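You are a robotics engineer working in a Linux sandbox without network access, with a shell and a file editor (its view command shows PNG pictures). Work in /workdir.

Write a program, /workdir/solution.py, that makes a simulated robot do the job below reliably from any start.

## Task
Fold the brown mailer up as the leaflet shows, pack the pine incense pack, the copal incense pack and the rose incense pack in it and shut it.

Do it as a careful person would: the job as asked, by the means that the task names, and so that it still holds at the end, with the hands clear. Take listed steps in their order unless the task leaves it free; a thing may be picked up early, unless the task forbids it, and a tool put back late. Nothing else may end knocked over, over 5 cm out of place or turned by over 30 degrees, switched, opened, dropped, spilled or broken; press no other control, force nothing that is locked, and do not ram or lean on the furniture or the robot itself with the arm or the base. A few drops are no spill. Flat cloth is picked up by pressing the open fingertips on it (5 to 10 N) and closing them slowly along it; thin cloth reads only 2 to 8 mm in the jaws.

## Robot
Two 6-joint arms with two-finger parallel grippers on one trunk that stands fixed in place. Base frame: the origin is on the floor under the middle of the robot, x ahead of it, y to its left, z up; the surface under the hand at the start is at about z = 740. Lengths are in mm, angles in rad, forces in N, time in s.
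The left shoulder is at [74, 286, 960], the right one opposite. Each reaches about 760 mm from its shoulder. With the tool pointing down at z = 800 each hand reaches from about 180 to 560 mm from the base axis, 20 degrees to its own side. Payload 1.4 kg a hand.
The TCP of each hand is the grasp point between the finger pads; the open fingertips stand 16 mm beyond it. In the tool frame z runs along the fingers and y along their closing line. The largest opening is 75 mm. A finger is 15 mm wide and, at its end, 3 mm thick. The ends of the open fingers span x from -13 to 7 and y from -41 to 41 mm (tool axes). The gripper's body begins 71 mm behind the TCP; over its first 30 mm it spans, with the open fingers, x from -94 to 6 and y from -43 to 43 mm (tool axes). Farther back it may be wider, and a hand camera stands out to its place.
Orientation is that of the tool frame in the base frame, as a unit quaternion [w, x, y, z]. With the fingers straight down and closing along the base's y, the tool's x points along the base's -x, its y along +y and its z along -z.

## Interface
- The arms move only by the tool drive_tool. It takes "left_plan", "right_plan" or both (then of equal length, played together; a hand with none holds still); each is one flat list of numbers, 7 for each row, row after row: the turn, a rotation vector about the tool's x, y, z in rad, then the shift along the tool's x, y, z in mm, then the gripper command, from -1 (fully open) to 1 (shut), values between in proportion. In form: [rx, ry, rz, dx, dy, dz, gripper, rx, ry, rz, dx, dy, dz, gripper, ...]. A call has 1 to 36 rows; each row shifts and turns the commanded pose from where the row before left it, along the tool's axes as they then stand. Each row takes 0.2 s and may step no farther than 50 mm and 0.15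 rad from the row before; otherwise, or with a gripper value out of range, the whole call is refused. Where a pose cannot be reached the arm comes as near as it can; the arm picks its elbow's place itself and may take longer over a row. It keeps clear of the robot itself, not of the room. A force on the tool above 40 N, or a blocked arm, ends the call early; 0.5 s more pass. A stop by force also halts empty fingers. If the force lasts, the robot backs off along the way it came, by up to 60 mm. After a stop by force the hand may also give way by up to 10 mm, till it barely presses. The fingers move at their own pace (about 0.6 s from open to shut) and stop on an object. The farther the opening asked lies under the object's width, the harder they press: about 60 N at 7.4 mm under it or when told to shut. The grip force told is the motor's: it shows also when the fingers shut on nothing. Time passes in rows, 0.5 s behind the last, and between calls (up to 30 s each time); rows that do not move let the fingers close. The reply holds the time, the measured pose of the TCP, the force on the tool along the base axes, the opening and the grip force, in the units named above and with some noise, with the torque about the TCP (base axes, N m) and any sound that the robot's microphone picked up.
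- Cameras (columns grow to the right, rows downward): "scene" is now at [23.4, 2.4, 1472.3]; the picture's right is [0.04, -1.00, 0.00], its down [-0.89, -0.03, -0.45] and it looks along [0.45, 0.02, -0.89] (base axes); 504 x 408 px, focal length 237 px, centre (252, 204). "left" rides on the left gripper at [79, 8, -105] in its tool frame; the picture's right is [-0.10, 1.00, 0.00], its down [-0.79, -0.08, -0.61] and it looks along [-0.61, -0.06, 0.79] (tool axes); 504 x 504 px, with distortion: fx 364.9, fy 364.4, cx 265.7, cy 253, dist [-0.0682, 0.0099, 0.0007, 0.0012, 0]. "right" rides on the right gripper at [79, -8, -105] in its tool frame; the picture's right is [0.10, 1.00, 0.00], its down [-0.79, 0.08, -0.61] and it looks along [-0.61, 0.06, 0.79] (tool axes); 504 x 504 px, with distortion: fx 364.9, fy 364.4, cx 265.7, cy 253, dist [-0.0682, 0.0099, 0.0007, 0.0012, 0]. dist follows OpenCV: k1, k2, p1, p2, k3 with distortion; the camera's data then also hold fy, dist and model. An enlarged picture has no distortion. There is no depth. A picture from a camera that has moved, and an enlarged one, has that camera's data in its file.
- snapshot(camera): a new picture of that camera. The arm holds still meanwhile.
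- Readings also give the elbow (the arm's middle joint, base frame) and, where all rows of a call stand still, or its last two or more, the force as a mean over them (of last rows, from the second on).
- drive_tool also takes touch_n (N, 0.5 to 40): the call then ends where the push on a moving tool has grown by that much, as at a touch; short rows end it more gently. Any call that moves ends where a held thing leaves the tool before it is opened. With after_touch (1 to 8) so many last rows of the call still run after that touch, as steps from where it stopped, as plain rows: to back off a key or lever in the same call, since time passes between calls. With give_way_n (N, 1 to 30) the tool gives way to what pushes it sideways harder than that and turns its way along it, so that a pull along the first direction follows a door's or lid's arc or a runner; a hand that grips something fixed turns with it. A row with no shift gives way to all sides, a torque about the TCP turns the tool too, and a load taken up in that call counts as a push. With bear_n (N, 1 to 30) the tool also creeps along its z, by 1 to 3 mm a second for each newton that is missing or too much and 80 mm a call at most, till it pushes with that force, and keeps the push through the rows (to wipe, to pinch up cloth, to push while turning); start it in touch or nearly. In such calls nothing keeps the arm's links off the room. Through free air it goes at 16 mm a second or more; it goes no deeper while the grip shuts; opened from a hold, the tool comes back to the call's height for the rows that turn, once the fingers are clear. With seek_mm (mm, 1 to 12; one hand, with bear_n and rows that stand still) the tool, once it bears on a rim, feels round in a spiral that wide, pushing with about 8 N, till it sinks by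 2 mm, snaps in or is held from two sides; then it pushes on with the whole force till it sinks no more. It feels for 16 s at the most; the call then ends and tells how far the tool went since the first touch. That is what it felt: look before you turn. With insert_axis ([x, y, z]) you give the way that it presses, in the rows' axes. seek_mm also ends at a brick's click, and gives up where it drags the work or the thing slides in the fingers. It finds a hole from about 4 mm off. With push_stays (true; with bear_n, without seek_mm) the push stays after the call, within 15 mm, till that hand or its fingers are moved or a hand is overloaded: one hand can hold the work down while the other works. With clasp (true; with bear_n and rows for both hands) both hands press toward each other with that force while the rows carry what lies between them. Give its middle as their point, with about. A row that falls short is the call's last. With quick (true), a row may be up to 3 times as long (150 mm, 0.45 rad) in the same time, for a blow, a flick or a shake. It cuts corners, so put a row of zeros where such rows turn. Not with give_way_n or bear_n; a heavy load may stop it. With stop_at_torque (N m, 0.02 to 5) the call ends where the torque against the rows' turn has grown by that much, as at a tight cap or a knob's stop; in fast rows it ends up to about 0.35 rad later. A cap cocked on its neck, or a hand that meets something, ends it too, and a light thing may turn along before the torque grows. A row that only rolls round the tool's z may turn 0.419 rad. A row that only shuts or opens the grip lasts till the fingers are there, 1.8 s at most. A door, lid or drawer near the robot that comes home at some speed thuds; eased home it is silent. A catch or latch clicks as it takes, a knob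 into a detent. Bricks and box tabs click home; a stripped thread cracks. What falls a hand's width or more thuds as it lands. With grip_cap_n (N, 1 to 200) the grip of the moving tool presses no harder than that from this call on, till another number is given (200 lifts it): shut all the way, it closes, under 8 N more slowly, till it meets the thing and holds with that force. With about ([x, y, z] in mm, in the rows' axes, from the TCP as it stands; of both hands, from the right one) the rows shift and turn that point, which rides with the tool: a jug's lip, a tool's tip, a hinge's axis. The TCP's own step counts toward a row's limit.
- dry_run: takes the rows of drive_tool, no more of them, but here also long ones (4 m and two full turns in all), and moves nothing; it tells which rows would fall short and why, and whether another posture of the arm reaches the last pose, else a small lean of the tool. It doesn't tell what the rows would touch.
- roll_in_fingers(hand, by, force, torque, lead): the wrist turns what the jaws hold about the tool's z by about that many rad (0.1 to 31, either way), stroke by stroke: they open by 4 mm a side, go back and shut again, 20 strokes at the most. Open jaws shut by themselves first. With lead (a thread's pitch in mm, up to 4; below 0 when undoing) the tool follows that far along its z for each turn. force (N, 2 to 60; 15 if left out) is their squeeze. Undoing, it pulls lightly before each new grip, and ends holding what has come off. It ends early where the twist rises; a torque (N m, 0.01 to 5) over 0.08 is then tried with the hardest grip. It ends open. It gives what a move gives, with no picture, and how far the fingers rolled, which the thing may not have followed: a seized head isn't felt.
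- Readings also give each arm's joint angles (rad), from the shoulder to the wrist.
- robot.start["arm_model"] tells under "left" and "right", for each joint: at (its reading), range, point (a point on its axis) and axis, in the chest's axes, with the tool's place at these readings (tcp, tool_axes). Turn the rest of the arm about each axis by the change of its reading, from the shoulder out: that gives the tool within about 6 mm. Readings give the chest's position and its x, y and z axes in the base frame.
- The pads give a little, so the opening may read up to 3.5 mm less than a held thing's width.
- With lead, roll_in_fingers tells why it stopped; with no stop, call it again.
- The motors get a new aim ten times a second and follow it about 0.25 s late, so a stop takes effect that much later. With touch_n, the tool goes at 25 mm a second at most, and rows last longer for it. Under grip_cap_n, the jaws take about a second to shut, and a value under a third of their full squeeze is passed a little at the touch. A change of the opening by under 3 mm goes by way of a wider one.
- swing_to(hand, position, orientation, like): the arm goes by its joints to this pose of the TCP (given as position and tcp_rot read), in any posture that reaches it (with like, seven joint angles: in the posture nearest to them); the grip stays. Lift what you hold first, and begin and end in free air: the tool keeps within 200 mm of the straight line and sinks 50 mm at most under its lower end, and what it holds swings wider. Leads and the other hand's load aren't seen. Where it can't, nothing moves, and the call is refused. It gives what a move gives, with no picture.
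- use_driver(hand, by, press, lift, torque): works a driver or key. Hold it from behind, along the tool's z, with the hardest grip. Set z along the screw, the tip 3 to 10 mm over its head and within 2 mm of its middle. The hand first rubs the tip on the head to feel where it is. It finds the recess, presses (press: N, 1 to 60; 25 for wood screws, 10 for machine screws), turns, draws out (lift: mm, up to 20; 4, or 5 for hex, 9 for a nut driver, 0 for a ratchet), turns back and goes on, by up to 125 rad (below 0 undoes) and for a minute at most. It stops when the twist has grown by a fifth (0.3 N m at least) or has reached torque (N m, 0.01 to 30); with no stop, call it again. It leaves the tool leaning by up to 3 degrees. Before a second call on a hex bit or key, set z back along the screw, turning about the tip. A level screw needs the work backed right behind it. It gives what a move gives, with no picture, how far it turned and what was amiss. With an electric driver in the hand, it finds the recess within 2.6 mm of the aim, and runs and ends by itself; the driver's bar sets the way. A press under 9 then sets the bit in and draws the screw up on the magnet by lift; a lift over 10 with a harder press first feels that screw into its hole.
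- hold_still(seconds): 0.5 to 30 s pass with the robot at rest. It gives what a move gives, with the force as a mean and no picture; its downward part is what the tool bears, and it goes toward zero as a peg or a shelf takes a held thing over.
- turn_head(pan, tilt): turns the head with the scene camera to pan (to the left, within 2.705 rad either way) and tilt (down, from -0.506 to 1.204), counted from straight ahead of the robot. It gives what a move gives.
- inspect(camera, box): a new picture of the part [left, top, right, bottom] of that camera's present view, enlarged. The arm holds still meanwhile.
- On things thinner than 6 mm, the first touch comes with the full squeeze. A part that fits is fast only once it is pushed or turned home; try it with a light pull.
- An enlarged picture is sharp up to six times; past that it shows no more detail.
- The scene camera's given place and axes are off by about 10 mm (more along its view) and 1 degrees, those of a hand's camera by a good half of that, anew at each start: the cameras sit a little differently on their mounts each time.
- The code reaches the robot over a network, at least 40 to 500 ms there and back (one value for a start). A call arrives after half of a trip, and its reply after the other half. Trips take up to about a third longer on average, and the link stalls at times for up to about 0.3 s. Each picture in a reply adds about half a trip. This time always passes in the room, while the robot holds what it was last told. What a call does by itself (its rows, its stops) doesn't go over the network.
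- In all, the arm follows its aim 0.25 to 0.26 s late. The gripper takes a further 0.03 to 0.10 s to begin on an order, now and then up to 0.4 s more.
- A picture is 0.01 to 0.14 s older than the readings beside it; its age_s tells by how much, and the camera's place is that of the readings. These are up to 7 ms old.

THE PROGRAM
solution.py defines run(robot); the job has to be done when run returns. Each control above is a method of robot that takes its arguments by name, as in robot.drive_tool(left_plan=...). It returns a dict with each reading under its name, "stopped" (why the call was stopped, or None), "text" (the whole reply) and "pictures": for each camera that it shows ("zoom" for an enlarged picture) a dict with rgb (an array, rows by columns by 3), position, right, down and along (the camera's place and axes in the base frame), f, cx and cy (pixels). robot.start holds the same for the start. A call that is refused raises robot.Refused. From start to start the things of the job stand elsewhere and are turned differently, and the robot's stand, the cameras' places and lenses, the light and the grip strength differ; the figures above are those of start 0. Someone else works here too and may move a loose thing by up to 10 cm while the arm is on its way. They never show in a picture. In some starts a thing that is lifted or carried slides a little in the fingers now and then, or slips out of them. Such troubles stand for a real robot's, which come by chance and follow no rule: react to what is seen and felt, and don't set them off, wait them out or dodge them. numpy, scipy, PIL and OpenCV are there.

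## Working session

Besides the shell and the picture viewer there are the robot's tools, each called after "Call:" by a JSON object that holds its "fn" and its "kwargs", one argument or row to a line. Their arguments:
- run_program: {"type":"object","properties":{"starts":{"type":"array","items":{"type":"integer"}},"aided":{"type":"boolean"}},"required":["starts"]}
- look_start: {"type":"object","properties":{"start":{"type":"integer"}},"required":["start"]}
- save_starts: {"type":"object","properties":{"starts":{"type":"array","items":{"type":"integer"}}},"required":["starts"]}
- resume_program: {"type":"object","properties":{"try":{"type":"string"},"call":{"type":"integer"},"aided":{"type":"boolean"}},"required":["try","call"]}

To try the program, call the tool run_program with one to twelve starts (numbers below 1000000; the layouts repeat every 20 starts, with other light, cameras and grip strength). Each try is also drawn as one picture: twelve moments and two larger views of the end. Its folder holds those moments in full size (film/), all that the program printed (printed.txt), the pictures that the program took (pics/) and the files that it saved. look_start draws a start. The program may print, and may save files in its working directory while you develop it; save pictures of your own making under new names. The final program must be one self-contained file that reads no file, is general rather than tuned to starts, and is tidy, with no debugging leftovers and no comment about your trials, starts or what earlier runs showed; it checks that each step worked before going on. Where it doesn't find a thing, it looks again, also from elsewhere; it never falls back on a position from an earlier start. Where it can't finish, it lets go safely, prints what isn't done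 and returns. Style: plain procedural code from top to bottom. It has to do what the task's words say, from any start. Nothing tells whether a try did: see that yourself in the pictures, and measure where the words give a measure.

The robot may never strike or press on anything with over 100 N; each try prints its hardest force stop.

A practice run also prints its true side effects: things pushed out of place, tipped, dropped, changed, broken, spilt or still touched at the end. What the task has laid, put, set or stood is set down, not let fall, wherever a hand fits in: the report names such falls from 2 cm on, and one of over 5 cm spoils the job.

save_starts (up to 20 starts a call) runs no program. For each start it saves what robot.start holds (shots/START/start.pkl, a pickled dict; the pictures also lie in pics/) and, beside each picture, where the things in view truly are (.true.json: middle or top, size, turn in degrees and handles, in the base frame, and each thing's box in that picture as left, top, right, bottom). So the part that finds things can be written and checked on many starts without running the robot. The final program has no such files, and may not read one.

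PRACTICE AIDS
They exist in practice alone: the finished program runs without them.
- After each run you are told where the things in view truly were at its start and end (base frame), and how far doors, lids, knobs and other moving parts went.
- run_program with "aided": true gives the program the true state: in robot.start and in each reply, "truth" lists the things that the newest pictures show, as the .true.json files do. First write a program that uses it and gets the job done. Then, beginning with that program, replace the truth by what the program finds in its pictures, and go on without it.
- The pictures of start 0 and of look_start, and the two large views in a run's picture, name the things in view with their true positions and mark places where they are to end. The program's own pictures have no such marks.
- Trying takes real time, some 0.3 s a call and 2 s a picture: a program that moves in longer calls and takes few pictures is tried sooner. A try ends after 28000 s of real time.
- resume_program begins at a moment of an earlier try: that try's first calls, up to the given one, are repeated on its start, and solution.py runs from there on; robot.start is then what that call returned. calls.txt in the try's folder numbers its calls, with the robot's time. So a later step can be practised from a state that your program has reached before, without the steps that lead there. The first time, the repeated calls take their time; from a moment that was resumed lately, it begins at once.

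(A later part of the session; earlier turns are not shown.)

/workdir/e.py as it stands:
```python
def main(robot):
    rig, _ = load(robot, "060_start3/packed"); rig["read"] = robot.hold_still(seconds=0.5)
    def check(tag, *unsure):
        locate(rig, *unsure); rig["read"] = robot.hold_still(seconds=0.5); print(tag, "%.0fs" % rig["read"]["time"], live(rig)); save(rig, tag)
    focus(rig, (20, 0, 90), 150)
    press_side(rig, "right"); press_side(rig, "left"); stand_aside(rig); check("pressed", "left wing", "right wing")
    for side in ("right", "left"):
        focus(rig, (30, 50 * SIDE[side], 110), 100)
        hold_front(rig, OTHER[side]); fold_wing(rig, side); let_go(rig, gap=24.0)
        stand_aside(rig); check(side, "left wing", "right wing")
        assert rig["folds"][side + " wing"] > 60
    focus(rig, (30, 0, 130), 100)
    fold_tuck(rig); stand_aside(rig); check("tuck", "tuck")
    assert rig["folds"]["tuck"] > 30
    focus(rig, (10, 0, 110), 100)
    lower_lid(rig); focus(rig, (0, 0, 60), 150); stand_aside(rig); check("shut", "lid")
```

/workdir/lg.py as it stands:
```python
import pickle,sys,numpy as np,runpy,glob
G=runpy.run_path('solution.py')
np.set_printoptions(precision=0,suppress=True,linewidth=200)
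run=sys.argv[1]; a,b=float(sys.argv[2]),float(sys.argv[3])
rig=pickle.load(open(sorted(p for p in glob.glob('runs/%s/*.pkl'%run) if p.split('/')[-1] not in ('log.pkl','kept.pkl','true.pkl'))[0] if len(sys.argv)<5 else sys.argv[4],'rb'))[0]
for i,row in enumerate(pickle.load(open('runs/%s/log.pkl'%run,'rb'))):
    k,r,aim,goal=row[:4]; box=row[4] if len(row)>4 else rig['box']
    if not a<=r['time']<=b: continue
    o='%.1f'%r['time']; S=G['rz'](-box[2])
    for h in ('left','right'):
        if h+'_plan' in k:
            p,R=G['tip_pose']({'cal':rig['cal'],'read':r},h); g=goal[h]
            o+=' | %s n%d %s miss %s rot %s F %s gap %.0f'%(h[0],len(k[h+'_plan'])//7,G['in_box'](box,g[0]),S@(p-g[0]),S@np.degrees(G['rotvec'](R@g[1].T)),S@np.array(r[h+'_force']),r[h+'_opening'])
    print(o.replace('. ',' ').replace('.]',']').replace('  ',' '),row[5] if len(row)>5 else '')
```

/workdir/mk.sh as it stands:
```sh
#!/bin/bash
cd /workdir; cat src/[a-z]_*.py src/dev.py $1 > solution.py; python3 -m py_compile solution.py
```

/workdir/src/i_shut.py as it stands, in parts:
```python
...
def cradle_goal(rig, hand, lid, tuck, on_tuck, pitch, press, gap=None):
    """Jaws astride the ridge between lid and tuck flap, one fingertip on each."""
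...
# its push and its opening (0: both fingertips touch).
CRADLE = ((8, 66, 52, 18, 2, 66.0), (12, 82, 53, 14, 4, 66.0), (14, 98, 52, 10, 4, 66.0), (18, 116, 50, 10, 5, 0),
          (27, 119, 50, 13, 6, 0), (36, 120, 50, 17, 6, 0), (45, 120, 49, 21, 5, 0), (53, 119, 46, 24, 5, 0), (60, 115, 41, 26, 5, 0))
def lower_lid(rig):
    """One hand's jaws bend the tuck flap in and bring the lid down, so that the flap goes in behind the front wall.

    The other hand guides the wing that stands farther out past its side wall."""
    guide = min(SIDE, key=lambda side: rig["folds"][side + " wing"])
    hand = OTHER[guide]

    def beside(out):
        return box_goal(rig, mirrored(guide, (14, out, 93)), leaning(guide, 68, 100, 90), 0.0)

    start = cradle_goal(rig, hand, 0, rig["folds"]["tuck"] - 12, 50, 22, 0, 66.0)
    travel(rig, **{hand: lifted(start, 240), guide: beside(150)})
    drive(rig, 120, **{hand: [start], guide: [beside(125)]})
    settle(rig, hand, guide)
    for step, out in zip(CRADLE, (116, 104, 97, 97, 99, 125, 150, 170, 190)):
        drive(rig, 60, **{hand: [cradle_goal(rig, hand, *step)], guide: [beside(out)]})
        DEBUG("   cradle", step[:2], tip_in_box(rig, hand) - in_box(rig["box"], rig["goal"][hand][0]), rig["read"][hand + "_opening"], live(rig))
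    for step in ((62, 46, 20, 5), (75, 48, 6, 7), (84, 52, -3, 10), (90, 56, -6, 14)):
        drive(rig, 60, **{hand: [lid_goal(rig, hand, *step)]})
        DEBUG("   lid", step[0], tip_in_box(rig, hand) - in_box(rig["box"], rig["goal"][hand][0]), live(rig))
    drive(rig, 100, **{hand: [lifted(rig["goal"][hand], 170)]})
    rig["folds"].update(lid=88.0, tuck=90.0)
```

```bash
cd /workdir && cat src/b_see.py src/e_track.py
```

```text
# ---------------------------------------------------------------- pictures

def view_of(picture):
    """A picture as a camera (place p, axes R, lens) with its brightness and colour maps."""
    rgb = picture["rgb"].astype(np.float32)
    soft = np.log(cv2.GaussianBlur(rgb, (0, 0), 1.2) + 4)
    red, warm = soft[..., 0] - soft[..., 1], soft[..., 0] - soft[..., 2]
    brown = (warm > np.percentile(warm, 88)) & (soft[..., 0] > 3.5)
    return {"p": np.array(picture["position"], float),
            "R": np.c_[picture["right"], picture["down"], picture["along"]],
            "f": vec(picture["f"], picture.get("fy", picture["f"])),
            "c": vec(picture["cx"], picture["cy"]) - 0.5,
            "dist": picture.get("dist", np.zeros(5)),
            "rgb": picture["rgb"],
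            "light": np.log(cv2.GaussianBlur(rgb[..., 0], (0, 0), 0.6) + 25),
            "red": red - np.median(red[brown]),
            "warm": warm - np.median(warm[brown])}


def project(view, points):
    d = (points - view["p"]) @ view["R"]
    depth = np.maximum(d[..., 2], 1.0)
    x, y = np.clip(d[..., 0] / depth, -1.5, 1.5), np.clip(d[..., 1] / depth, -1.5, 1.5)
    k1, k2, p1, p2 = view["dist"][:4]
    r = x * x + y * y
    k = 1 + k1 * r + k2 * r * r
    bent = np.stack([x * k + 2 * p1 * x * y + p2 * (r + 2 * x * x),
                     y * k + p1 * (r + 2 * y * y) + 2 * p2 * x * y], -1)
    return bent * view["f"] + view["c"]


def rays(view, pixels):
    lens = np.array([[view["f"][0], 0, view["c"][0]], [0, view["f"][1], view["c"][1]], [0, 0, 1]])
    flat = cv2.undistortPoints(np.asarray(pixels, float).reshape(-1, 1, 2), lens, np.asarray(view["dist"], float))[:, 0]
    return np.c_[flat, np.ones(len(flat))] @ view["R"].T


def on_plane(view, pixels, z):
    d = rays(view, pixels)
    return view["p"] + d * ((z - view["p"][2]) / d[:, 2:])


def sample(image, pixels, outside=np.nan):
    return map_coordinates(image, [pixels[..., 1], pixels[..., 0]], order=1, cval=outside)


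def shifted(view, x):
    """The view with its camera turned by x[:3] and moved by x[3:]."""
    return dict(view, R=rot(x[:3]) @ view["R"], p=view["p"] + x[3:6])


def card_map(view):
    """+1 where a pixel is card brown, -1 where it is table green, 0 elsewhere."""
    card = (view["red"] > -0.12) & (view["warm"] > -0.2)
    return card.astype(np.float32) - (view["red"] < -0.29)


# ---------------------------------------------------------------- the mailer
# Box axes: x from the front wall to the lid, y to the left, z up, origin under the floor's middle.
# A panel is (parent, a point of its crease, its direction away from the crease, its outline), all as laid flat.

CARD = 3.0


def mailer_panels():
    def whole(half):
        return half + [(x, -y) for x, y in half[::-1]]

    panels = {
        "floor": (None, (0, 0), (1, 0), whole([(-47.5, 113.3), (47.5, 113.3)])),
        "front": ("floor", (-47.5, 0), (-1, 0), whole([(-107.5, 2), (-118.5, 11), (-118.5, 110), (-47.5, 110)])),
        "back": ("floor", (47.5, 0), (1, 0), whole([(47.5, 110), (118.7, 110)])),
        "lid": ("back", (118.7, 0), (1, 0), whole([(118.7, 102), (210.6, 102)])),
        "tuck": ("lid", (210.6, 0), (1, 0), whole([(210.6, 97.5), (255, 97), (265, 94.3), (272.5, 87), (275.5, 77)]))}
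    ear = [(51.5, 110), (51.5, 149.5), (55, 153), (101.5, 153), (116, 128), (116.5, 110)]
    wing = [(121.5, 102), (121.5, 110), (124.5, 117), (132.5, 133.5), (144.5, 149.5), (160, 164), (182, 164), (203.5, 102)]
    for side, s in SIDE.items():
        for name, parent, crease, outline in (
                ("front ear", "front", 110, [(-x, y) for x, y in ear[::-1]]),
                ("back ear", "back", 110, ear),
                ("wing", "lid", 102, wing),
                ("outer", "floor", 113.3, [(-49, 113.3), (-49, 184.4), (49, 184.4), (49, 113.3)]),
                ("top", side + " outer", 184.4, [(-49, 184.4), (-49, 191.1), (49, 191.1), (49, 184.4)]),
                ("inner", side + " top", 191.1, [(-44.8, 191.1), (-42, 260), (42, 260), (44.8, 191.1)])):
            panels[side + " " + name] = (parent, (0, s * crease), (0, s), [(x, s * y) for x, y in outline[::s]])
    return panels


PANELS = mailer_panels()
FLAT = dict.fromkeys(PANELS, 0.0)


def placings(folds):
    """For each panel, the turn and shift that take it from its flat place to where the folds (degrees) put it."""
    placed = {"floor": (np.eye(3), np.zeros(3))}
    for name, (parent, crease, outward, _) in PANELS.items():
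        if parent:
            R, t = placed[parent]
            step, crease = rot(np.radians(folds[name]) * vec(outward[1], -outward[0], 0)), vec(*crease, CARD / 2)
            placed[name] = R @ step, t + R @ (crease - step @ crease)
    return placed


def placing(folds, name):
    return placings(folds)[name]


def on_panel(folds, name, flat_points):
    R, t = placing(folds, name)
    return np.asarray(flat_points, float) @ R.T + t


def panel_directions(folds, name):
    """A panel's direction away from its crease, and the way that it moves as it is folded further."""
    R, _ = placing(folds, name)
    return R @ (*PANELS[name][2], 0), R[:, 2]


HALF_OUTLINE = np.array([
    (-118.5, 11), (-118.5, 110), (-116.5, 110), (-116, 128), (-101.5, 153), (-55, 153), (-51.5, 149.5),
    (-49, 155), (-49, 184.4), (-44.8, 184.4), (-42, 260), (42, 260), (44.8, 184.4), (49, 184.4), (49, 155),
    (51.5, 149.5), (55, 153), (101.5, 153), (116, 128), (116.5, 110), (121.5, 110), (124.5, 117),
    (132.5, 133.5), (144.5, 149.5), (160, 164), (182, 164), (203.5, 102), (210.6, 102), (210.6, 97.5),
    (255, 97), (265, 94.3), (272.5, 87), (275.5, 77), (275.5, 0)])


def outline_points(step=5.0):
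    """Points on the top edge of the flat blank, and their outward normals."""
    points, normals = [], []
    for a, b in zip(HALF_OUTLINE[:-1], HALF_OUTLINE[1:]):
        length = np.linalg.norm(b - a)
        tx, ty = (b - a) / length
        for s in np.arange(3, length - 2.9, step) if length > 9 else ():
            x, y = a + vec(tx, ty) * s
            if y < 259 or abs(x) > 13:
                points += [(x, y, CARD), (x, -y, CARD)]
                normals += [(-ty, tx, 0), (-ty, -tx, 0)]
    return np.array(points), np.array(normals)


def in_room(box, points):
    """Box coordinates to the room's, for a box at (x, y, turn)."""
    return np.asarray(points, float) @ rz(box[2]).T + (box[0], box[1], TABLE)


def in_box(box, points):
    return (np.asarray(points, float) - (box[0], box[1], TABLE)) @ rz(box[2])


def outline_edges(view, box, reach):
    """Where the blank's outline meets the table in the picture: points, pixels and normals."""
    local, outward = outline_points()
    points, outward = in_room(box, local), outward @ rz(box[2]).T
    at = project(view, points)
    along = unit(project(view, points + np.cross((0, 0, 1), outward)) - at + 1e-9)
    across = project(view, points + outward) - at
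    across = unit(across - along * (across * along).sum(1, keepdims=True) + 1e-9)
    steps = np.arange(-reach - 5, reach + 5.1, 0.5)
    line = at[:, None] + across[:, None] * steps[None, :, None]
    light, kind = np.exp(sample(view["light"], line)), sample(card_map(view), line, 0)
    drop = np.nan_to_num(light[:, 9:-11] - light[:, 11:-9])
    fits = np.where((kind[:, 3:-17] > 0.5) & (kind[:, 20:] < -0.5), drop, 0)
    rows, best = np.arange(len(at)), fits.argmax(1)
    found = (fits[rows, best] > 6) & (best > 0) & (best < drop.shape[1] - 1)
    best = np.clip(best, 1, drop.shape[1] - 2)
    a, b, c = drop[rows, best - 1], drop[rows, best], drop[rows, best + 1]
    offset = steps[10:-10][best] + 0.5 * np.clip(0.5 * (a - c) / np.minimum(a - 2 * b + c, -1e-6), -1, 1)
    return local[found], (at + across * offset[:, None])[found], across[found]


def edge_misses(view, box, edges):
    local, pixels, across = edges
    return ((project(view, in_room(box, local)) - pixels) * across).sum(1)


def outline_score(view, kinds, box, margin=7):
    local, outward = outline_points(12)
    inner, outer = in_room(box, local - margin * outward), in_room(box, local + margin * outward)
    return (sample(kinds, project(view, inner), 0) - sample(kinds, project(view, outer), 0)).mean() / 2


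def search_blank(view):
    """Rough place of the flat blank in a view from above, and how well it matches."""
    xs, ys = np.arange(0, 900, 4.0), np.arange(-600, 600, 4.0)
    grid = np.stack(np.broadcast_arrays(xs[None], ys[:, None], TABLE), -1)
    kinds = sample(card_map(view), project(view, grid), 0).astype(np.float32)
    whole = np.r_[HALF_OUTLINE, HALF_OUTLINE[::-1] * (1, -1)]
    best = (-1, None)
    for degrees in range(-50, 51, 2):
        shape = np.zeros((161, 161), np.uint8)
        cv2.fillPoly(shape, [np.round(whole @ rz(degrees)[:2, :2].T / 4 + 80).astype(np.int32)], 1)
        rim = cv2.dilate(shape, np.ones((9, 9), np.uint8)) - shape
        core = shape - cv2.erode(shape, np.ones((9, 9), np.uint8))
        match = cv2.filter2D(kinds, -1, (core / core.sum() - rim / rim.sum()).astype(np.float32) / 2,
                             borderType=cv2.BORDER_CONSTANT)
        row, column = np.unravel_index(match.argmax(), match.shape)
        if match[row, column] > best[0]:
            best = (match[row, column], vec(xs[column], ys[row], degrees))
    return best


def fit_blank(view, box, reaches=(12, 6, 3)):
    """Place of the flat blank seen by a camera whose pose is known, and the number of matching points."""
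    for reach in reaches:
        edges = outline_edges(view, box, reach)
        if len(edges[0]) < 20:
            return box, 0
        box = least_squares(lambda b: edge_misses(view, b, edges), box, loss="cauchy", f_scale=reach / 5).x
    return box, int((abs(edge_misses(view, box, edges)) < 1).sum())


def fit_camera(view, box, rough):
    """Edges of the blank in a view whose camera pose is uncertain; None if they don't match."""
    x = np.zeros(6)
    if rough:
        local, outward = outline_points(10)
        pair = in_room(box, np.stack([local - 6 * outward, local + 6 * outward]))
        kinds, best = card_map(view), -np.inf
        moves = np.stack(np.meshgrid(*[np.arange(-72, 73, 4.0)] * 2), -1).reshape(-1, 1, 1, 2)
        for roll in np.radians(np.arange(-10, 11, 2.5)):
            seen = sample(kinds, project(shifted(view, np.r_[view["R"][:, 2] * roll, 0, 0, 0]), pair) + moves, 0)
            score = (seen[:, 0] - seen[:, 1]).sum(1)
            if score.max() > best:
                best, (du, dv) = score.max(), moves[score.argmax(), 0, 0] / view["f"]
                x[:3] = view["R"] @ (0.9 * dv, -0.9 * du, roll)
    for reach in (16, 10, 5, 3, 3):
        edges = outline_edges(shifted(view, x), box, reach)
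        if len(edges[0]) < 40:
            return None
        x = least_squares(lambda x: np.r_[edge_misses(shifted(view, x), box, edges), x[:3] * 3 * reach, x[3:] * reach / 60],
                          x, loss="cauchy", f_scale=reach / 6, x_scale=[0.01] * 3 + [3] * 3).x
    close = abs(edge_misses(shifted(view, x), box, edges)) < 1
    return (x, tuple(part[close] for part in edges)) if close.sum() >= 40 and close.mean() > 0.7 else None



# ---------------------------------------------------------------- following the mailer as it is folded

def rim_points(step=6.0):
    """For each panel, flat points along its outline (which runs clockwise) and their outward directions."""
    rims = {}
    for name, (_, _, _, outline) in PANELS.items():
        corners, points, outward = np.array(outline, float), [], []
        for a, b in zip(corners, np.roll(corners, -1, 0)):
            length = np.linalg.norm(b - a)
            tx, ty = (b - a) / length
            for s in np.arange(4, length - 3.9, step):
                points.append((*(a + vec(tx, ty) * s), CARD / 2))
                outward.append((-ty, tx, 0))
        rims[name] = np.array(points), np.array(outward)
    return rims


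RIMS = rim_points()


def shadow_of(view, box, folds):
    """The pixels that the mailer covers."""
    mask = np.zeros(view["light"].shape, np.uint8)
    for name, (R, t) in placings(folds).items():
        outline = np.array(PANELS[name][3])
        for z in (0, CARD):
            corners = project(view, in_room(box, np.c_[outline, np.full(len(outline), z)] @ R.T + t))
            cv2.fillPoly(mask, [np.round(16 * corners).astype(np.int32)], 1, shift=4)
    return mask


def skyline_edges(view, box, folds, reach):
    """Where the mailer's outline meets the table in a picture: for each panel its flat points, their pixels and normals."""
    mask, kinds, edges = shadow_of(view, box, folds).astype(np.float32), card_map(view), {}
    steps = np.arange(-reach - 5, reach + 5.1, 0.5)
    for name, (R, t) in placings(folds).items():
        flat, outward = RIMS[name]

        def pixels(points):
            return project(view, in_room(box, points @ R.T + t))

        at = pixels(flat)
        along = unit(pixels(flat + np.cross((0, 0, 1), outward)) - at + 1e-9)
        across = pixels(flat + outward) - at
        across = unit(across - along * (across * along).sum(1, keepdims=True) + 1e-9)
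        flat = flat + np.sign(((pixels(flat + (0, 0, 1)) - at) * across).sum(1))[:, None] * (0, 0, CARD / 2)
        at = pixels(flat)
        line = at[:, None] + across[:, None] * steps[None, :, None]
        red, kind = sample(view["red"], line), sample(kinds, line, 0)
        fits = np.where((kind[:, 3:-17] > 0.5) & (kind[:, 20:] < -0.5), np.nan_to_num(red[:, 8:-12] - red[:, 12:-8]), 0)
        found = (fits.max(1) > 0.08) & (sum(sample(mask, at + k * across, 1) for k in (3, 6, 9)) < 0.3)
        edges[name] = flat[found], (at + across * steps[10:-10][fits.argmax(1), None])[found], across[found]
    return edges


def skyline_misses(view, box, folds, edges):
    return np.concatenate([edge_misses(view, box, (edges[name][0] @ R.T + t, *edges[name][1:]))
                           for name, (R, t) in placings(folds).items()])


def fit_mailer(view, box, folds, unsure):
    """The mailer's place and the folds that best explain a picture, and the share of the picture's card that they miss."""
    kinds = np.where(card_map(view) > 0, 1, np.where(view["light"] > 4.2, -1, card_map(view)))
    hollow = project(view, in_room(box, [(u, v, z) for u in (-40, 44) for v in (-104, 104) for z in (0, 56)]))
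    hollow = cv2.fillConvexPoly(np.zeros(kinds.shape, np.uint8), cv2.convexHull(hollow.astype(np.int32)), 1) > 0
    kinds[hollow & (view["red"] > -0.29)] = 1
    names = list(unsure) + [name for name in folds if name not in unsure and name != "floor"]
    start = np.r_[box, [folds[name] for name in names]]
    spread = np.r_[100, 100, 100, [15] * len(unsure), [2] * (len(names) - len(unsure))]

    def state(x):
        return x[:3], dict(folds, **dict(zip(names, x[3:])))

    def overlap(x):
        return kinds[shadow_of(view, *state(x)) > 0].sum() - 1.5 * abs(x - start).sum() - 3 * (((x - start) / spread) ** 2).sum()

    def search(x, order):
        for scale in (1, 0.5, 0.25):
            for k in order:
                tries = np.arange(-3, 4) * (8, 8, 3)[k] if k < 3 else np.arange(-3, 4) * 12 if scale < 1 else np.r_[0, np.arange(-6, 115, 12) - x[k]]
                x = max((x + np.eye(len(x))[k] * scale * move for move in tries), key=overlap)
        return x

    def refine(x):
        for reach in (16, 8, 3):
            edges, before = skyline_edges(view, *state(x), reach), np.where(spread > 2, x, start)
            x = least_squares(lambda x: np.r_[skyline_misses(view, *state(x[1:]), edges) + x[0], (x[1:] - before) / spread, 3 * x[0]],
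                              np.r_[0, x], loss="soft_l1", f_scale=reach / 6, max_nfev=6).x[1:]
        return x

    hinges = list(range(3, 3 + len(unsure)))
    x = max(refine(search(start, hinges)), refine(search(start, [0, 1, 2] + hinges)), key=overlap)
    x = max(x, refine(search(x, hinges + [0, 1, 2])), key=overlap)
    inside = cv2.erode(shadow_of(view, *state(x)), np.ones((5, 5), np.uint8)) > 0
    return *state(x), (kinds[inside] < 0).mean()


def locate(rig, *unsure):
    """Measure the place of the partly folded mailer anew, and the folds named."""
    view = look_down(rig, in_room(rig["box"], (30, 0, 40)), 310)
    box, folds, missed = fit_mailer(view, rig["box"], rig["folds"], unsure)
    DEBUG("   locate", box - rig["box"], {name: round(folds[name]) for name in (*unsure, "back", "lid")}, "missed %.3f" % missed); KEEP(rig, view, unsure)
    rig["box"] = box
    rig["folds"].update({name: folds[name] for name in (*unsure, "back", "lid")})
```

```bash
cd /workdir && cat src/d_cal.py src/g_packsee.py src/h_pack.py src/dev.py; ls runs | tail -8
```

```text
# ---------------------------------------------------------------- finding the blank, calibrating on it

def find_blank(rig):
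    """The flat blank's place; the head camera's own pose is corrected on it."""
    _, box = search_blank(view_of(rig["robot"].snapshot(camera="scene")["pictures"]["scene"]))
    rig["scene"] = np.zeros(6)
    wide = look_down(rig, in_room(box, (70, 0, 0)), 330)
    box, _ = fit_blank(wide, box, (20, 12, 8))
    views = [wide] + [look_down(rig, in_room(box, at), 150) for at in ((0, 150, 0), (0, -150, 0), (170, 0, 0))]
    x = np.zeros(6)
    for reach in (14, 7, 3, 3):
        edges = [outline_edges(shifted(view, x), box, reach) for view in views]
        x = least_squares(lambda x: np.concatenate([edge_misses(shifted(v, x), box, e) for v, e in zip(views, edges)]),
                          x, loss="cauchy", f_scale=reach / 6, x_scale=[0.01] * 3 + [3] * 3).x
    rig["scene"] = x
    return box


def calibration_poses(hand, box, count):
    """Varied hand poses whose camera looks at the blank, in an order that is quick to go through."""
    rng, poses = np.random.default_rng(0), []
    for _ in range(20000):
        R = rot(rng.uniform(-1, 1, 3) * (0.8, 0.8, 0)) @ rz(rng.uniform(-110, 110)) @ DOWN
        tip = vec(rng.uniform(240, 470), box[1] / 2 + SIDE[hand] * rng.uniform(-120, 240), TABLE + rng.uniform(60, 130))
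        camera, sight = tip + R @ (79, 0, -121), R @ unit((-0.45, 0, 0.89))
        if sight[2] > -0.65 or camera[2] < TABLE + 180 or (tip + R @ (-94, 0, -87))[0] > 540:
            continue
        spot = in_box(box, camera + sight * (TABLE - camera[2]) / sight[2])
        if np.hypot(spot[0] - 40, spot[1]) < 130 and room_margin(tip, R) > 35 and reach_margin(hand, tip - R @ TIP, R) > 0.15:
            poses.append((tip, R, 75.0, NO_FORCE))
        if len(poses) == count:
            break
    order = [park_pose(hand)]
    while poses:
        order.append(poses.pop(int(np.argmin([rows_needed(order[-1], pose, 220) for pose in poses]))))
    return order[1:]


def calibrate(rig, hand, box):
    """Measure an arm's errors by looking at the blank from many poses."""
    sightings, cal = [], np.zeros(22)
    rig["cal"][hand] = cal
    restart_from_here(rig, hand, 75.0)
    for pose in calibration_poses(hand, box, 13):
        travel(rig, pause=1, **{hand: pose})
        read = view_of(rig["robot"].snapshot(camera=hand)["pictures"][hand])
        view = true_view(hand, cal, read)
        found = fit_camera(view, box, len(sightings) < 4)
        if found:
            sightings.append((read, *sighting(view, box, found[1], found[0])))
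            if len(sightings) in (1, 2, 4, 7):
                cal, _ = fit_arm(hand, cal, sightings)
    travel(rig, **{hand: park_pose(hand)})
    if len(sightings) < 7:
        return False
    rig["cal"][hand], misses = fit_arm(hand, cal, sightings, fingertip_pixels([s[0] for s in sightings]))
    rig["goal"][hand] = (*tip_pose(rig, hand), 75.0, NO_FORCE)
    DEBUG(hand, len(sightings), "rms %.2f" % misses.std(), np.degrees(rig["cal"][hand][:6]), misses[-4:])
    return misses.std() < 2.5


def centre_on_arms(rig):
    """Shift the room's axes so that the robot stands where it says it does."""
    shift = (rig["cal"]["left"][13:15] + rig["cal"]["right"][13:15]) / 2
    rig["box"][:2] -= shift
    rig["scene"][3:5] -= shift
    for hand in SIDE:
        rig["cal"][hand][13:15] -= shift
        restart_from_here(rig, hand, 75.0)


def survey(rig):
    """Find the blank and calibrate both arms; again if the blank has been moved meanwhile."""
    travel(rig, **{hand: park_pose(hand) for hand in SIDE})
    for _ in range(3):
        box = find_blank(rig)
        done = all(calibrate(rig, hand, box) for hand in SIDE)
        again, matches = fit_blank(look_down(rig, in_room(box, (70, 0, 0)), 330), box, (6, 3))
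        DEBUG("box", box, again, matches, rig["read"]["time"])
        if done and matches > 100 and abs(again - box).max() < 1.5:
            rig["box"] = box
            return centre_on_arms(rig)
    raise Failed("the blank could not be measured")


# ---------------------------------------------------------------- finding the packs
# A pack's place is (x, y, turn of its length).

PACK = vec(172, 36, 16)


def ramp(value, low, high):
    return np.clip((value - low) / (high - low), 0, 1)


def pack_map(view):
    """How much each pixel looks like a pack: lighter and a little warmer than the green table."""
    soft = np.log(cv2.GaussianBlur(view["rgb"].astype(np.float32), (0, 0), 1.0) + 4)
    green = soft[..., 1] - (soft[..., 0] + soft[..., 2]) / 2
    green[soft[..., 1] < 3.6] = 0
    r, g, b = np.moveaxis(soft - np.median(soft[green > np.percentile(green, 94)], 0), -1, 0)
    return ramp(g, 0.1, 0.3) * ramp(r - g, 0.04, 0.14) * ramp(r - b, 0.46, 0.36) * (0.3 + 0.7 * ramp(r - b, 0.08, 0.18))


def pack_pattern(along, across):
    """Weights for points about a pack's middle: its body counts for it, a band round it against it."""
    body = ramp(abs(along), 88, 84) * ramp(abs(across), 20, 16)
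    band = ramp(abs(along), 104, 100) * ramp(abs(across), 30, 26) - body
    return body / body.sum() - band / band.sum()


def fit_pack(view, likeness, place, height=PACK[2] / 2):
    """The place near a guess where a pack matches the picture best, and how well it does."""
    along, across = np.meshgrid(np.arange(-104, 105, 2.0), np.arange(-30, 31, 2.0))
    pattern, local = pack_pattern(along, across), np.stack([along, across, np.full(along.shape, height)], -1)

    def match(place):
        return (sample(likeness, project(view, in_room(place, local)), 0.3) * pattern).sum()

    for scale in (3, 1.5, 0.7, 0.3):
        for step in (np.r_[rz(place[2])[:2, 0], 0], np.r_[rz(place[2])[:2, 1], 0], vec(0, 0, 0.7)):
            place = max((place + step * scale * move for move in (0, -1, 1, -2, 2)), key=match)
    seen, body = sample(likeness, project(view, in_room(place, local)), 0.3), pattern > 0
    sides = [seen[~body & side].mean() for side in (along > 88, along < -88, across > 20, across < -20)]
    return place, (match(place) + seen[body].mean() - max(sides)) / 2


def packs_in(view, least=0.42):
    """The packs that lie on the table in a picture, with how well each matches, the best first."""
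    xs, ys, likeness = np.arange(120, 760, 4.0), np.arange(-660, 660, 4.0), pack_map(view)
    grid = np.stack(np.broadcast_arrays(xs[None], ys[:, None], TABLE + PACK[2] / 2), -1)
    plan = sample(likeness, project(view, grid), 0.3).astype(np.float32)
    x, y = np.meshgrid(*[np.arange(-108, 109, 4.0)] * 2)
    turns = np.arange(-90, 90, 5.0)
    matches = np.array([cv2.filter2D(plan, -1, pack_pattern(x * cos(a) + y * sin(a), y * cos(a) - x * sin(a)).astype(np.float32))
                        for a in turns])
    found = []
    while matches.max() > 0.8 * least and len(found) < 8:
        k, row, column = np.unravel_index(matches.argmax(), matches.shape)
        found.append(fit_pack(view, likeness, vec(xs[column], ys[row], turns[k])))
        matches[:, (abs(in_box(found[-1][0], grid)[..., :2]) < (110, 27)).all(-1)] = 0
    return sorted([(place, match) for place, match in found if match > least], key=lambda pack: -pack[1])


# ---------------------------------------------------------------- packing

PACK_GRIP = 14.0
PACK_OFFSET = 10.0


def over_pack(hand, place, height, gap, back=0.0):
    """Jaws across a pack, the camera on the robot's side; the hand leans back as far as its reach asks."""
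    heading = (place[2] + 20 * SIDE[hand] + 90) % 180 - 90 - 20 * SIDE[hand]
    spot = vec(*place[:2], heading)
    for lean in range(0, 60, 4):
        R = rz(heading) @ ry(-lean) @ DOWN
        if min(reach_margin(hand, in_room(spot, (PACK_OFFSET, 0, z)) - R @ TIP, R) for z in (5, 100)) > 0.1:
            break
    return in_room(spot, (PACK_OFFSET - back, 0, height)), R, gap, NO_FORCE


def pick_pack(rig, hand, place):
    travel(rig, pause=1, **{hand: over_pack(hand, place, 90, 62.0, 40)})
    view = look(rig, hand)
    seen, match = fit_pack(view, pack_map(view), place)
    DEBUG("   pack", place, seen - place, "%.2f" % match)
    drive(rig, 160, **{hand: [over_pack(hand, seen, 30, 62.0)]})
    settle(rig, hand)
    drive(rig, 100, **{hand: [over_pack(hand, seen, 4, 62.0)]})
    width = grip(rig, hand, 0.0, PACK_GRIP)
    DEBUG("   width", width, tip_pose(rig, hand)[0] - rig["goal"][hand][0])
    drive(rig, 140, pause=1, **{hand: [over_pack(hand, seen, 95, 0.0)]})
    look(rig, hand)


def put_pack(rig, hand, layer):
    """The hand leans towards the front wall, so that its wrist keeps clear of the upright lid."""
    pitch = np.degrees(np.arccos(min(-rig["goal"][hand][1][2, 2], 1)))
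    R = ry(-9 if hand == "right" else -19) @ rz(-90) @ ry(-pitch) @ DOWN
    DEBUG("   pitch", pitch)

    def inside(height, gap):
        return above(box_goal(rig, (5, -PACK_OFFSET, low), R, gap), height)

    low = CARD + 4 + PACK[2] * layer + (11, 7, 7)[layer]
    if hand == "left":
        u, v, _ = in_box(rig["box"], rig["goal"][hand][0])
        drive(rig, 180, left=[moved(rig, hand, rig["goal"][hand], (0, max(290 - v, 0) * (u > -70), 0))])
    travel(rig, 180, **{hand: moved(rig, "left", inside(100, 0.0), (-70, 0, 0) if hand == "right" else (-40, 280, 0))})
    drive(rig, 160, **{hand: [moved(rig, "left", inside(100, 0.0), (-25, 0, 0)), inside(100, 0.0)]})
    settle(rig, hand)
    look(rig, hand)
    drive(rig, 90, **{hand: [inside(low, 0.0)]})
    DEBUG("   put", tip_in_box(rig, hand), rig["read"][hand + "_opening"], live(rig))
    grip(rig, hand, 43.0)
    drive(rig, 120, **{hand: [inside(100, 43.0), moved(rig, "left", inside(100, 43.0), (-50, 0, 0))]})

import pickle, os
from PIL import Image
np.set_printoptions(precision=1, suppress=True, linewidth=200)
DEBUG = print
START = {}
def key_of(robot): return "%.1f_%.1f_%.1f" % tuple(robot.start["pictures"]["scene"]["position"])
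def cached(robot):
    rig = new_rig(robot); import glob
    old, _ = pickle.load(open("/workdir/state/cal_" + key_of(robot) + ".pkl", "rb"))
    for k in ("cal", "scene", "box"): rig[k] = old[k]
    centre_on_arms(rig); RIG[0] = rig
    return rig
def resumed(robot, start, box, **folds):
    rig = new_rig(type("S", (), {"start": pickle.load(open("/workdir/shots/%d/start.pkl" % start, "rb"))}))
    key = key_of(rig["robot"]); rig["robot"] = robot; rig["read"] = robot.hold_still(seconds=0.5)
    old, _ = pickle.load(open("/workdir/state/cal_" + key + ".pkl", "rb"))
    for k in ("cal", "scene", "box"): rig[k] = old[k]
    centre_on_arms(rig); RIG[0] = rig; rig["box"] = vec(*box); rig["folds"].update({k.replace("_", " "): v for k, v in folds.items()})
    for h in SIDE: restart_from_here(rig, h, rig["read"][h + "_opening"])
    return rig
LONG = {"front wall": "front", "back wall": "back", "lid": "lid", "tuck flap": "tuck"}
for _s in ("left", "right"):
    for _n, _k in (("front ear", "front ear"), ("back ear", "back ear"), ("outer wall", "outer"), ("wall top", "top"), ("inner wall", "inner"), ("lid wing", "wing")):
        LONG[_s + " " + _n] = _s + " " + _k
def take(rig, T):
    for n, t in T.items():
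        if "now" in t and n[13:] in LONG: rig["folds"][LONG[n[13:]]] = t["now"]
def live(rig):
    T = {t["name"]: t for t in rig["read"].get("truth", [])}; m = T.get("brown mailer")
    return " ".join("%s=%.1f" % (SHORT[n[13:]], t["now"]) for n, t in sorted(T.items()) if "now" in t and n[13:] in SHORT and abs(t["now"]) > 0.6) + (" | %.0f %.0f %.0f yaw %.0f tilt %.0f" % (*m["centre"], m["yaw"], m["tilt"]) if m else "")
def PEEK(rig, hand): print("      live", live(rig))
def learn(rig): take(rig, {t["name"]: t for t in rig["read"].get("truth", [])})
def focus(rig, at, half=120): truth(rig, "focus", at=at, half=half)
def sync(rig, tag=""):
    take(rig, truth(rig, "%s %.0fs" % (tag, rig["read"]["time"]), half=200))
    import json, glob; TRUE.append((tag, rig["box"].copy(), dict(rig["folds"]), rig["scene"].copy())); pickle.dump(TRUE, open("true.pkl", "wb"))
TRUE = []
def save(rig, name, **extra):
    pickle.dump(({k: v for k, v in rig.items() if k != "robot"}, extra), open(name + ".pkl", "wb"))
def load(robot, path):
    rig, extra = pickle.load(open("/workdir/runs/" + path + ".pkl", "rb"))
    rig["robot"] = robot; RIG[0] = rig; rig.setdefault("clicks", 0)
    if "goal" not in rig: rig["goal"] = {h: park_pose(h) for h in SIDE}
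    if "box" in extra: rig["box"] = extra["box"]
    return rig, extra
SHORT = {"front wall": "F", "back wall": "B", "lid": "LID", "tuck flap": "TUCK"}
for _s in ("left", "right"):
    for _n, _k in (("front ear", "fe"), ("back ear", "be"), ("outer wall", "o"), ("wall top", "t"), ("inner wall", "i"), ("lid wing", "w")):
        SHORT[_s + " " + _n] = _s[0].upper() + _k
def truth(rig, tag="", cams=("scene",), at=None, half=260):
    T = {}
    for c in cams:
        if c == "scene":
            whole = shifted(rig["head"], rig["scene"])
            centre = in_room(rig["box"], (30, 0, 40) if at is None else at)
            x, y = project(whole, centre)
            w = half * whole["f"][0] / ((centre - whole["p"]) @ whole["R"][:, 2])
            r = rig["robot"].inspect(camera="scene", box=[int(x - w), int(y - 0.81 * w), int(x + w), int(y + 0.81 * w)])
        else:
            r = rig["robot"].snapshot(camera=c)
        for t in r.get("truth", []): T[t["name"]] = t
    o = " ".join("%s=%.1f" % (SHORT[n[13:]], t["now"]) for n, t in sorted(T.items()) if "now" in t and n[13:] in SHORT and abs(t["now"]) > 0.6)
    m = T.get("brown mailer")
    print(tag, "|", o, "|", "%.0f %.0f %.0f yaw %.0f tilt %.0f" % (*m["centre"], m["yaw"], m["tilt"]) if m else "")
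    return T
def state(rig, h, tag=""):
    p, R = tip_pose(rig, h)
    print(tag, h, "aim", in_box(rig["box"], rig["goal"][h][0]), "at", in_box(rig["box"], p), "F", rig["read"][h + "_force"], "gap", rig["read"][h + "_opening"], rig["read"]["stopped"] or "", rig["read"].get("sound", ""))
def bp(rig, p, R, gap=0.0, F=(0, 0, 0)):
    return in_room(rig["box"], p), rz(rig["box"][2]) @ R, gap, rz(rig["box"][2]) @ F
LOG = []
_drive = drive
STRICT = [True]
def drive(rig, *a, **k):
    ok = _drive(rig, *a, **k)
    known = ("time", "left_", "right_", "chest", "head", "left joints", "right joints", "stops so far")
    for line in rig["read"]["text"].split("\n"):
        if not line.startswith(known): print("   !!", line[:170])
    if not ok and STRICT[0]:
        state(rig, "left"); state(rig, "right"); sync(rig, "abort"); raise Failed("drive")
    return ok

def swing(rig, h, g): return travel(rig, **{h: g})
def fg(rig, p, R, gap, side, F=(0, 0, 0)):
    return bp(rig, vec(*p) - R @ (0, side * gap / 2, 0), R, gap, F)

def fstate(rig, h, side, tag=""):
    p, R = tip_pose(rig, h); g = rig["goal"][h]
    print(tag, h[0], "aim", in_box(rig["box"], g[0] + g[1] @ (0, side * g[2] / 2, 0)), "at", in_box(rig["box"], p + R @ (0, side * g[2] / 2, 0)), "F", rig["read"][h + "_force"], "gap", rig["read"][h + "_opening"], rig["read"]["stopped"] or "", end=" ")


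class Spy:
    def __init__(s, robot): s.r = robot; s.log = []
    def __getattr__(s, n): return getattr(s.r, n)
    def drive_tool(s, **k):
        r = s.r.drive_tool(**k); rig = RIG[0]
        s.log.append((k, {n: v for n, v in r.items() if n not in ("pictures", "truth")}, dict(rig["aim"]), dict(rig["goal"]), rig.get("box"), live({"read": r}))); return r
RIG = [None]
def run(robot):
    robot = Spy(robot)
    try: main(robot)
    except Exception as e:
        import traceback; print("EXC", repr(e), [(f.name, f.lineno) for f in traceback.extract_tb(e.__traceback__)][1:5])
    pickle.dump(robot.log, open("log.pkl", "wb"))

def which(robot):
    import glob
    for f in glob.glob("/workdir/shots/*/start.pkl"):
        if np.allclose(pickle.load(open(f, "rb"))["pictures"]["scene"]["position"], robot.start["pictures"]["scene"]["position"]): return int(f.split("/")[-2])

KEPT = []
def KEEP(rig, view, unsure):
    KEPT.append((rig["read"]["time"], {k: view[k] for k in ("p", "R", "f", "c", "dist", "rgb")}, rig["box"].copy(), dict(rig["folds"]), unsure, rig["read"].get("truth"))); pickle.dump(KEPT, open("kept.pkl", "wb"))
058_start3
059_start3
060_start3
061_start3
061_start7
062_start3
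063_start3
064_start3
```

```bash
cd /workdir && python3 - <<'E'
import re
s=open('src/i_shut.py').read()
s=s.replace('CRADLE = ((8, 66, 52, 18, 2, 66.0), (12, 82, 53, 14, 4, 66.0), (14, 98, 52, 10, 4, 66.0), (18, 116, 50, 10, 5, 0),','CRADLE = ((8, 66, 52, 18, 0, 66.0), (14, 82, 53, 12, 1, 66.0), (17, 98, 52, 8, 2, 66.0), (20, 116, 50, 8, 4, 0),')
s=s.replace('start = cradle_goal(rig, hand, 0, rig["folds"]["tuck"] - 12, 50, 22, 0, 66.0)','start = cradle_goal(rig, hand, 0, 34, 50, 22, 0, 66.0)')
open('src/i_shut.py','w').write(s)
E
./mk.sh e.py; python3 lg.py 062_start3 560 700 2>/dev/null | tail -22
```

```text
585.4 | l n1 [ 13 66 186] miss [-2 1 1] rot [-0 -0 -0] F [-1 0 -1] gap 36 B=89.2 F=87.3 Lbe=89.4 Lfe=89.4 Li=91.0 Lw=73.2 Lo=89.6 Lt=88.4 LID=1.5 TUCK=46.5 | 366 -3 741 yaw -95 tilt 0
586.7 | l n3 [ -7 131 204] miss [-1 -2 -1] rot [1 0 1] F [ 3 -0 -3] gap 36 Lbe=89.4 Lfe=89.4 Li=91.0 Lw=73.2 Lo=89.6 Lt=88.4 LID=1.5 TUCK=46.5 | 366 -3 741 yaw -95 tilt 0
589.7 | l n12 [-47 342 160] miss [-3 -2 1] rot [ 0 -0 0] F [-2 -0 -1] gap 36 | r n12 [ -57 -338 160] miss [1 1 0] rot [ 0 -0 0] F [ 0 1 -0] gap 24 Lw=73.2 Lt=88.4 Rw=85.3 Rt=85.1 | 366 -3 741 yaw -95 tilt 0
596.2 | l n15 [ 53  0 240] miss [-1 -0 -2] rot [ 0 -0 0] F [-2 2 -2] gap 66 B=89.2 Lw=73.2 Lt=88.4 LID=1.5 Rw=85.3 Rt=85.1 TUCK=46.5 | 366 -3 741 yaw -95 tilt 0
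597.0 | l n1 [ 53  0 220] miss [-2 1 -6] rot [1 1 0] F [ 4 -4 1] gap 66 B=89.2 Lw=73.2 Lt=88.4 LID=1.5 Rw=85.3 Rt=85.1 TUCK=46.5 | 366 -3 741 yaw -95 tilt 0
597.8 | l n1 [ 53  0 220] miss [-0 0 -1] rot [1 0 0] F [-0 0 -1] gap 66 B=89.2 Lw=73.2 Lt=88.4 LID=1.5 Rw=85.3 Rt=85.1 TUCK=46.5 | 366 -3 741 yaw -95 tilt 0
599.2 | l n4 [ 17  0 190] miss [ 8 -0 6] rot [ 0 -2 0] F [ 5 -5 4] gap 66 B=89.2 F=87.3 Lw=73.2 Lt=88.4 LID=9.2 Rw=85.3 Rt=85.1 TUCK=60.4 | 366 -3 741 yaw -95 tilt 0
600.4 | l n3 [ 5 -0 165] miss [ 8 1 12] rot [ 0 -3 0] F [-2 3 2] gap 66 B=91.1 F=87.3 Lw=73.2 Lt=88.0 LID=12.6 Ri=94.7 Rw=85.3 Rt=84.7 TUCK=70.9 | 366 -3 742 yaw -95 tilt 0
601.4 | l n2 [ 5 -0 143] miss [ 5 -0 14] rot [ 0 -2 0] F [-5 6 2] gap 64 B=91.1 F=87.3 Li=91.4 Lw=73.2 Lt=88.0 LID=14.6 Ri=94.7 Rw=85.3 Ro=89.6 Rt=84.7 TUCK=86.8 | 366 -3 741 yaw -95 tilt 0
602.6 | l n2 [ 5 -0 124] miss [ 2 0 16] rot [ 0 -1 0] F [-7 5 3] gap 50 B=91.1 F=87.3 Li=91.4 Lw=73.2 Lt=88.0 LID=14.6 Ri=94.7 Rw=85.3 Ro=89.6 Rt=84.7 TUCK=104.7 | 366 -3 741 yaw -95 tilt 0
604.2 | l n2 [ -2 -0 114] miss [ 8 -1 14] rot [-0 -2 0] F [0 1 4] gap 53 B=91.1 F=87.2 Li=91.4 Lw=73.2 Lt=88.0 LID=12.1 Ri=94.7 Rw=85.3 Ro=89.6 Rt=84.7 TUCK=119.4 | 364 -3 741 yaw -95 tilt 0
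605.7 | l n2 [ -7  0 103] miss [13 -1 14] rot [-0 -3 0] F [ 3 -2 4] gap 55 B=91.1 F=87.2 Li=91.4 Lw=73.2 Lt=88.0 LID=10.2 Rbe=89.4 Ri=94.7 Rw=85.3 Rt=84.7 TUCK=126.1 | 362 -3 741 yaw -95 tilt 0
607.2 | l n2 [-9 0 95] miss [14 -1 14] rot [-0 -3 0] F [ 3 -1 5] gap 54 B=91.1 F=87.2 Li=91.4 Lw=73.2 Lt=88.0 LID=13.9 Ri=94.7 Rw=85.3 Ro=89.6 Rt=84.7 TUCK=126.6 | 360 -3 741 yaw -95 tilt 0
608.6 | l n1 [-12 -0 91] miss [16 -1 17] rot [-0 -4 0] F [ 3 -1 4] gap 54 B=91.1 F=87.2 Li=91.4 Lw=73.1 Lt=88.0 LID=14.8 Rbe=89.4 Ri=94.7 Rw=85.3 Rt=84.7 TUCK=129.5 | 360 -3 742 yaw -95 tilt 1
609.6 | l n1 [-15  0 89] miss [17 -1 17] rot [ 0 -3 0] F [-2 3 0] gap 55 B=91.1 F=87.2 Li=91.4 Lw=73.1 Lt=88.0 LID=2.9 Rbe=89.4 Ri=94.7 Rw=85.2 Rt=84.7 TUCK=87.4 | 336 -1 743 yaw -95 tilt 2
610.9 | l n3 [-15  0 89] miss [11 -2 12] rot [-0 -2 0] F [-1 3 4] gap 55 B=91.1 F=87.2 Li=91.4 Lw=73.1 Lt=88.0 LID=8.2 Rbe=89.4 Ri=94.7 Rw=85.2 Rt=84.7 TUCK=83.6 | 335 -1 741 yaw -95 tilt 0
612.5 | l n5 [-26 -0 96] miss [ 3 -2 -1] rot [-0 -1 -0] F [-6 6 1] gap 75 B=91.1 F=87.1 Li=91.4 Lw=73.1 Lt=88.0 LID=2.2 Rbe=89.4 Ri=94.7 Rw=85.2 Rt=84.6 TUCK=78.4 | 333 -1 741 yaw -95 tilt 0
613.5 | l n2 [-30  0 87] miss [ 7 -4 1] rot [-1 -1 -0] F [ 3 -2 4] gap 75 B=91.1 F=87.1 Li=91.4 Lw=73.1 Lt=88.0 LID=2.6 Rbe=89.4 Ri=94.7 Rw=85.2 Rt=84.6 TUCK=84.6 | 333 -1 741 yaw -95 tilt 0
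614.5 | l n2 [-32  0 76] miss [10 -3 10] rot [-0 -3 -0] F [ 2 -5 12] gap 75 B=91.1 F=87.1 Li=91.4 Lw=73.1 Lt=88.0 LID=3.2 Rbe=89.4 Ri=94.8 Rw=85.2 Rt=84.6 TUCK=85.8 | 333 -1 741 yaw -95 tilt 0
616.0 | l n4 [-32  0 130] miss [ 1 -0 -3] rot [ 0 0 -0] F [ 6 -5 0] gap 75 B=91.1 F=87.1 Li=91.4 Lw=73.1 Lt=88.0 LID=1.6 Rbe=89.4 Ri=94.8 Rw=85.2 Rt=84.6 TUCK=73.7 | 326 1 741 yaw -94 tilt 0
617.8 | l n5 [-32 170 130] miss [-0 -3 -1] rot [-0 0 0] F [-3 -0 -0] gap 75 | r n5 [ -17 -342 160] miss [2 1 0] rot [ 0 -0 0] F [-1 0 0] gap 24 Lbe=89.4 Lfe=89.4 Li=91.4 Lw=73.1 Lo=89.6 Lt=88.0 LID=1.7 TUCK=73.6 | 325 2 741 yaw -94 tilt 0
621.4 | l n15 [-73 336 160] miss [-0 -1 -1] rot [ 0 0 -1] F [-3 -2 -1] gap 75 | r n15 [ -17 -342 160] miss [2 0 0] rot [ 0 -0 0] F [-1 -1 0] gap 24 Lw=73.1 Lt=88.0 Rw=85.2 Rt=84.6 | 325 2 741 yaw -94 tilt 0
```

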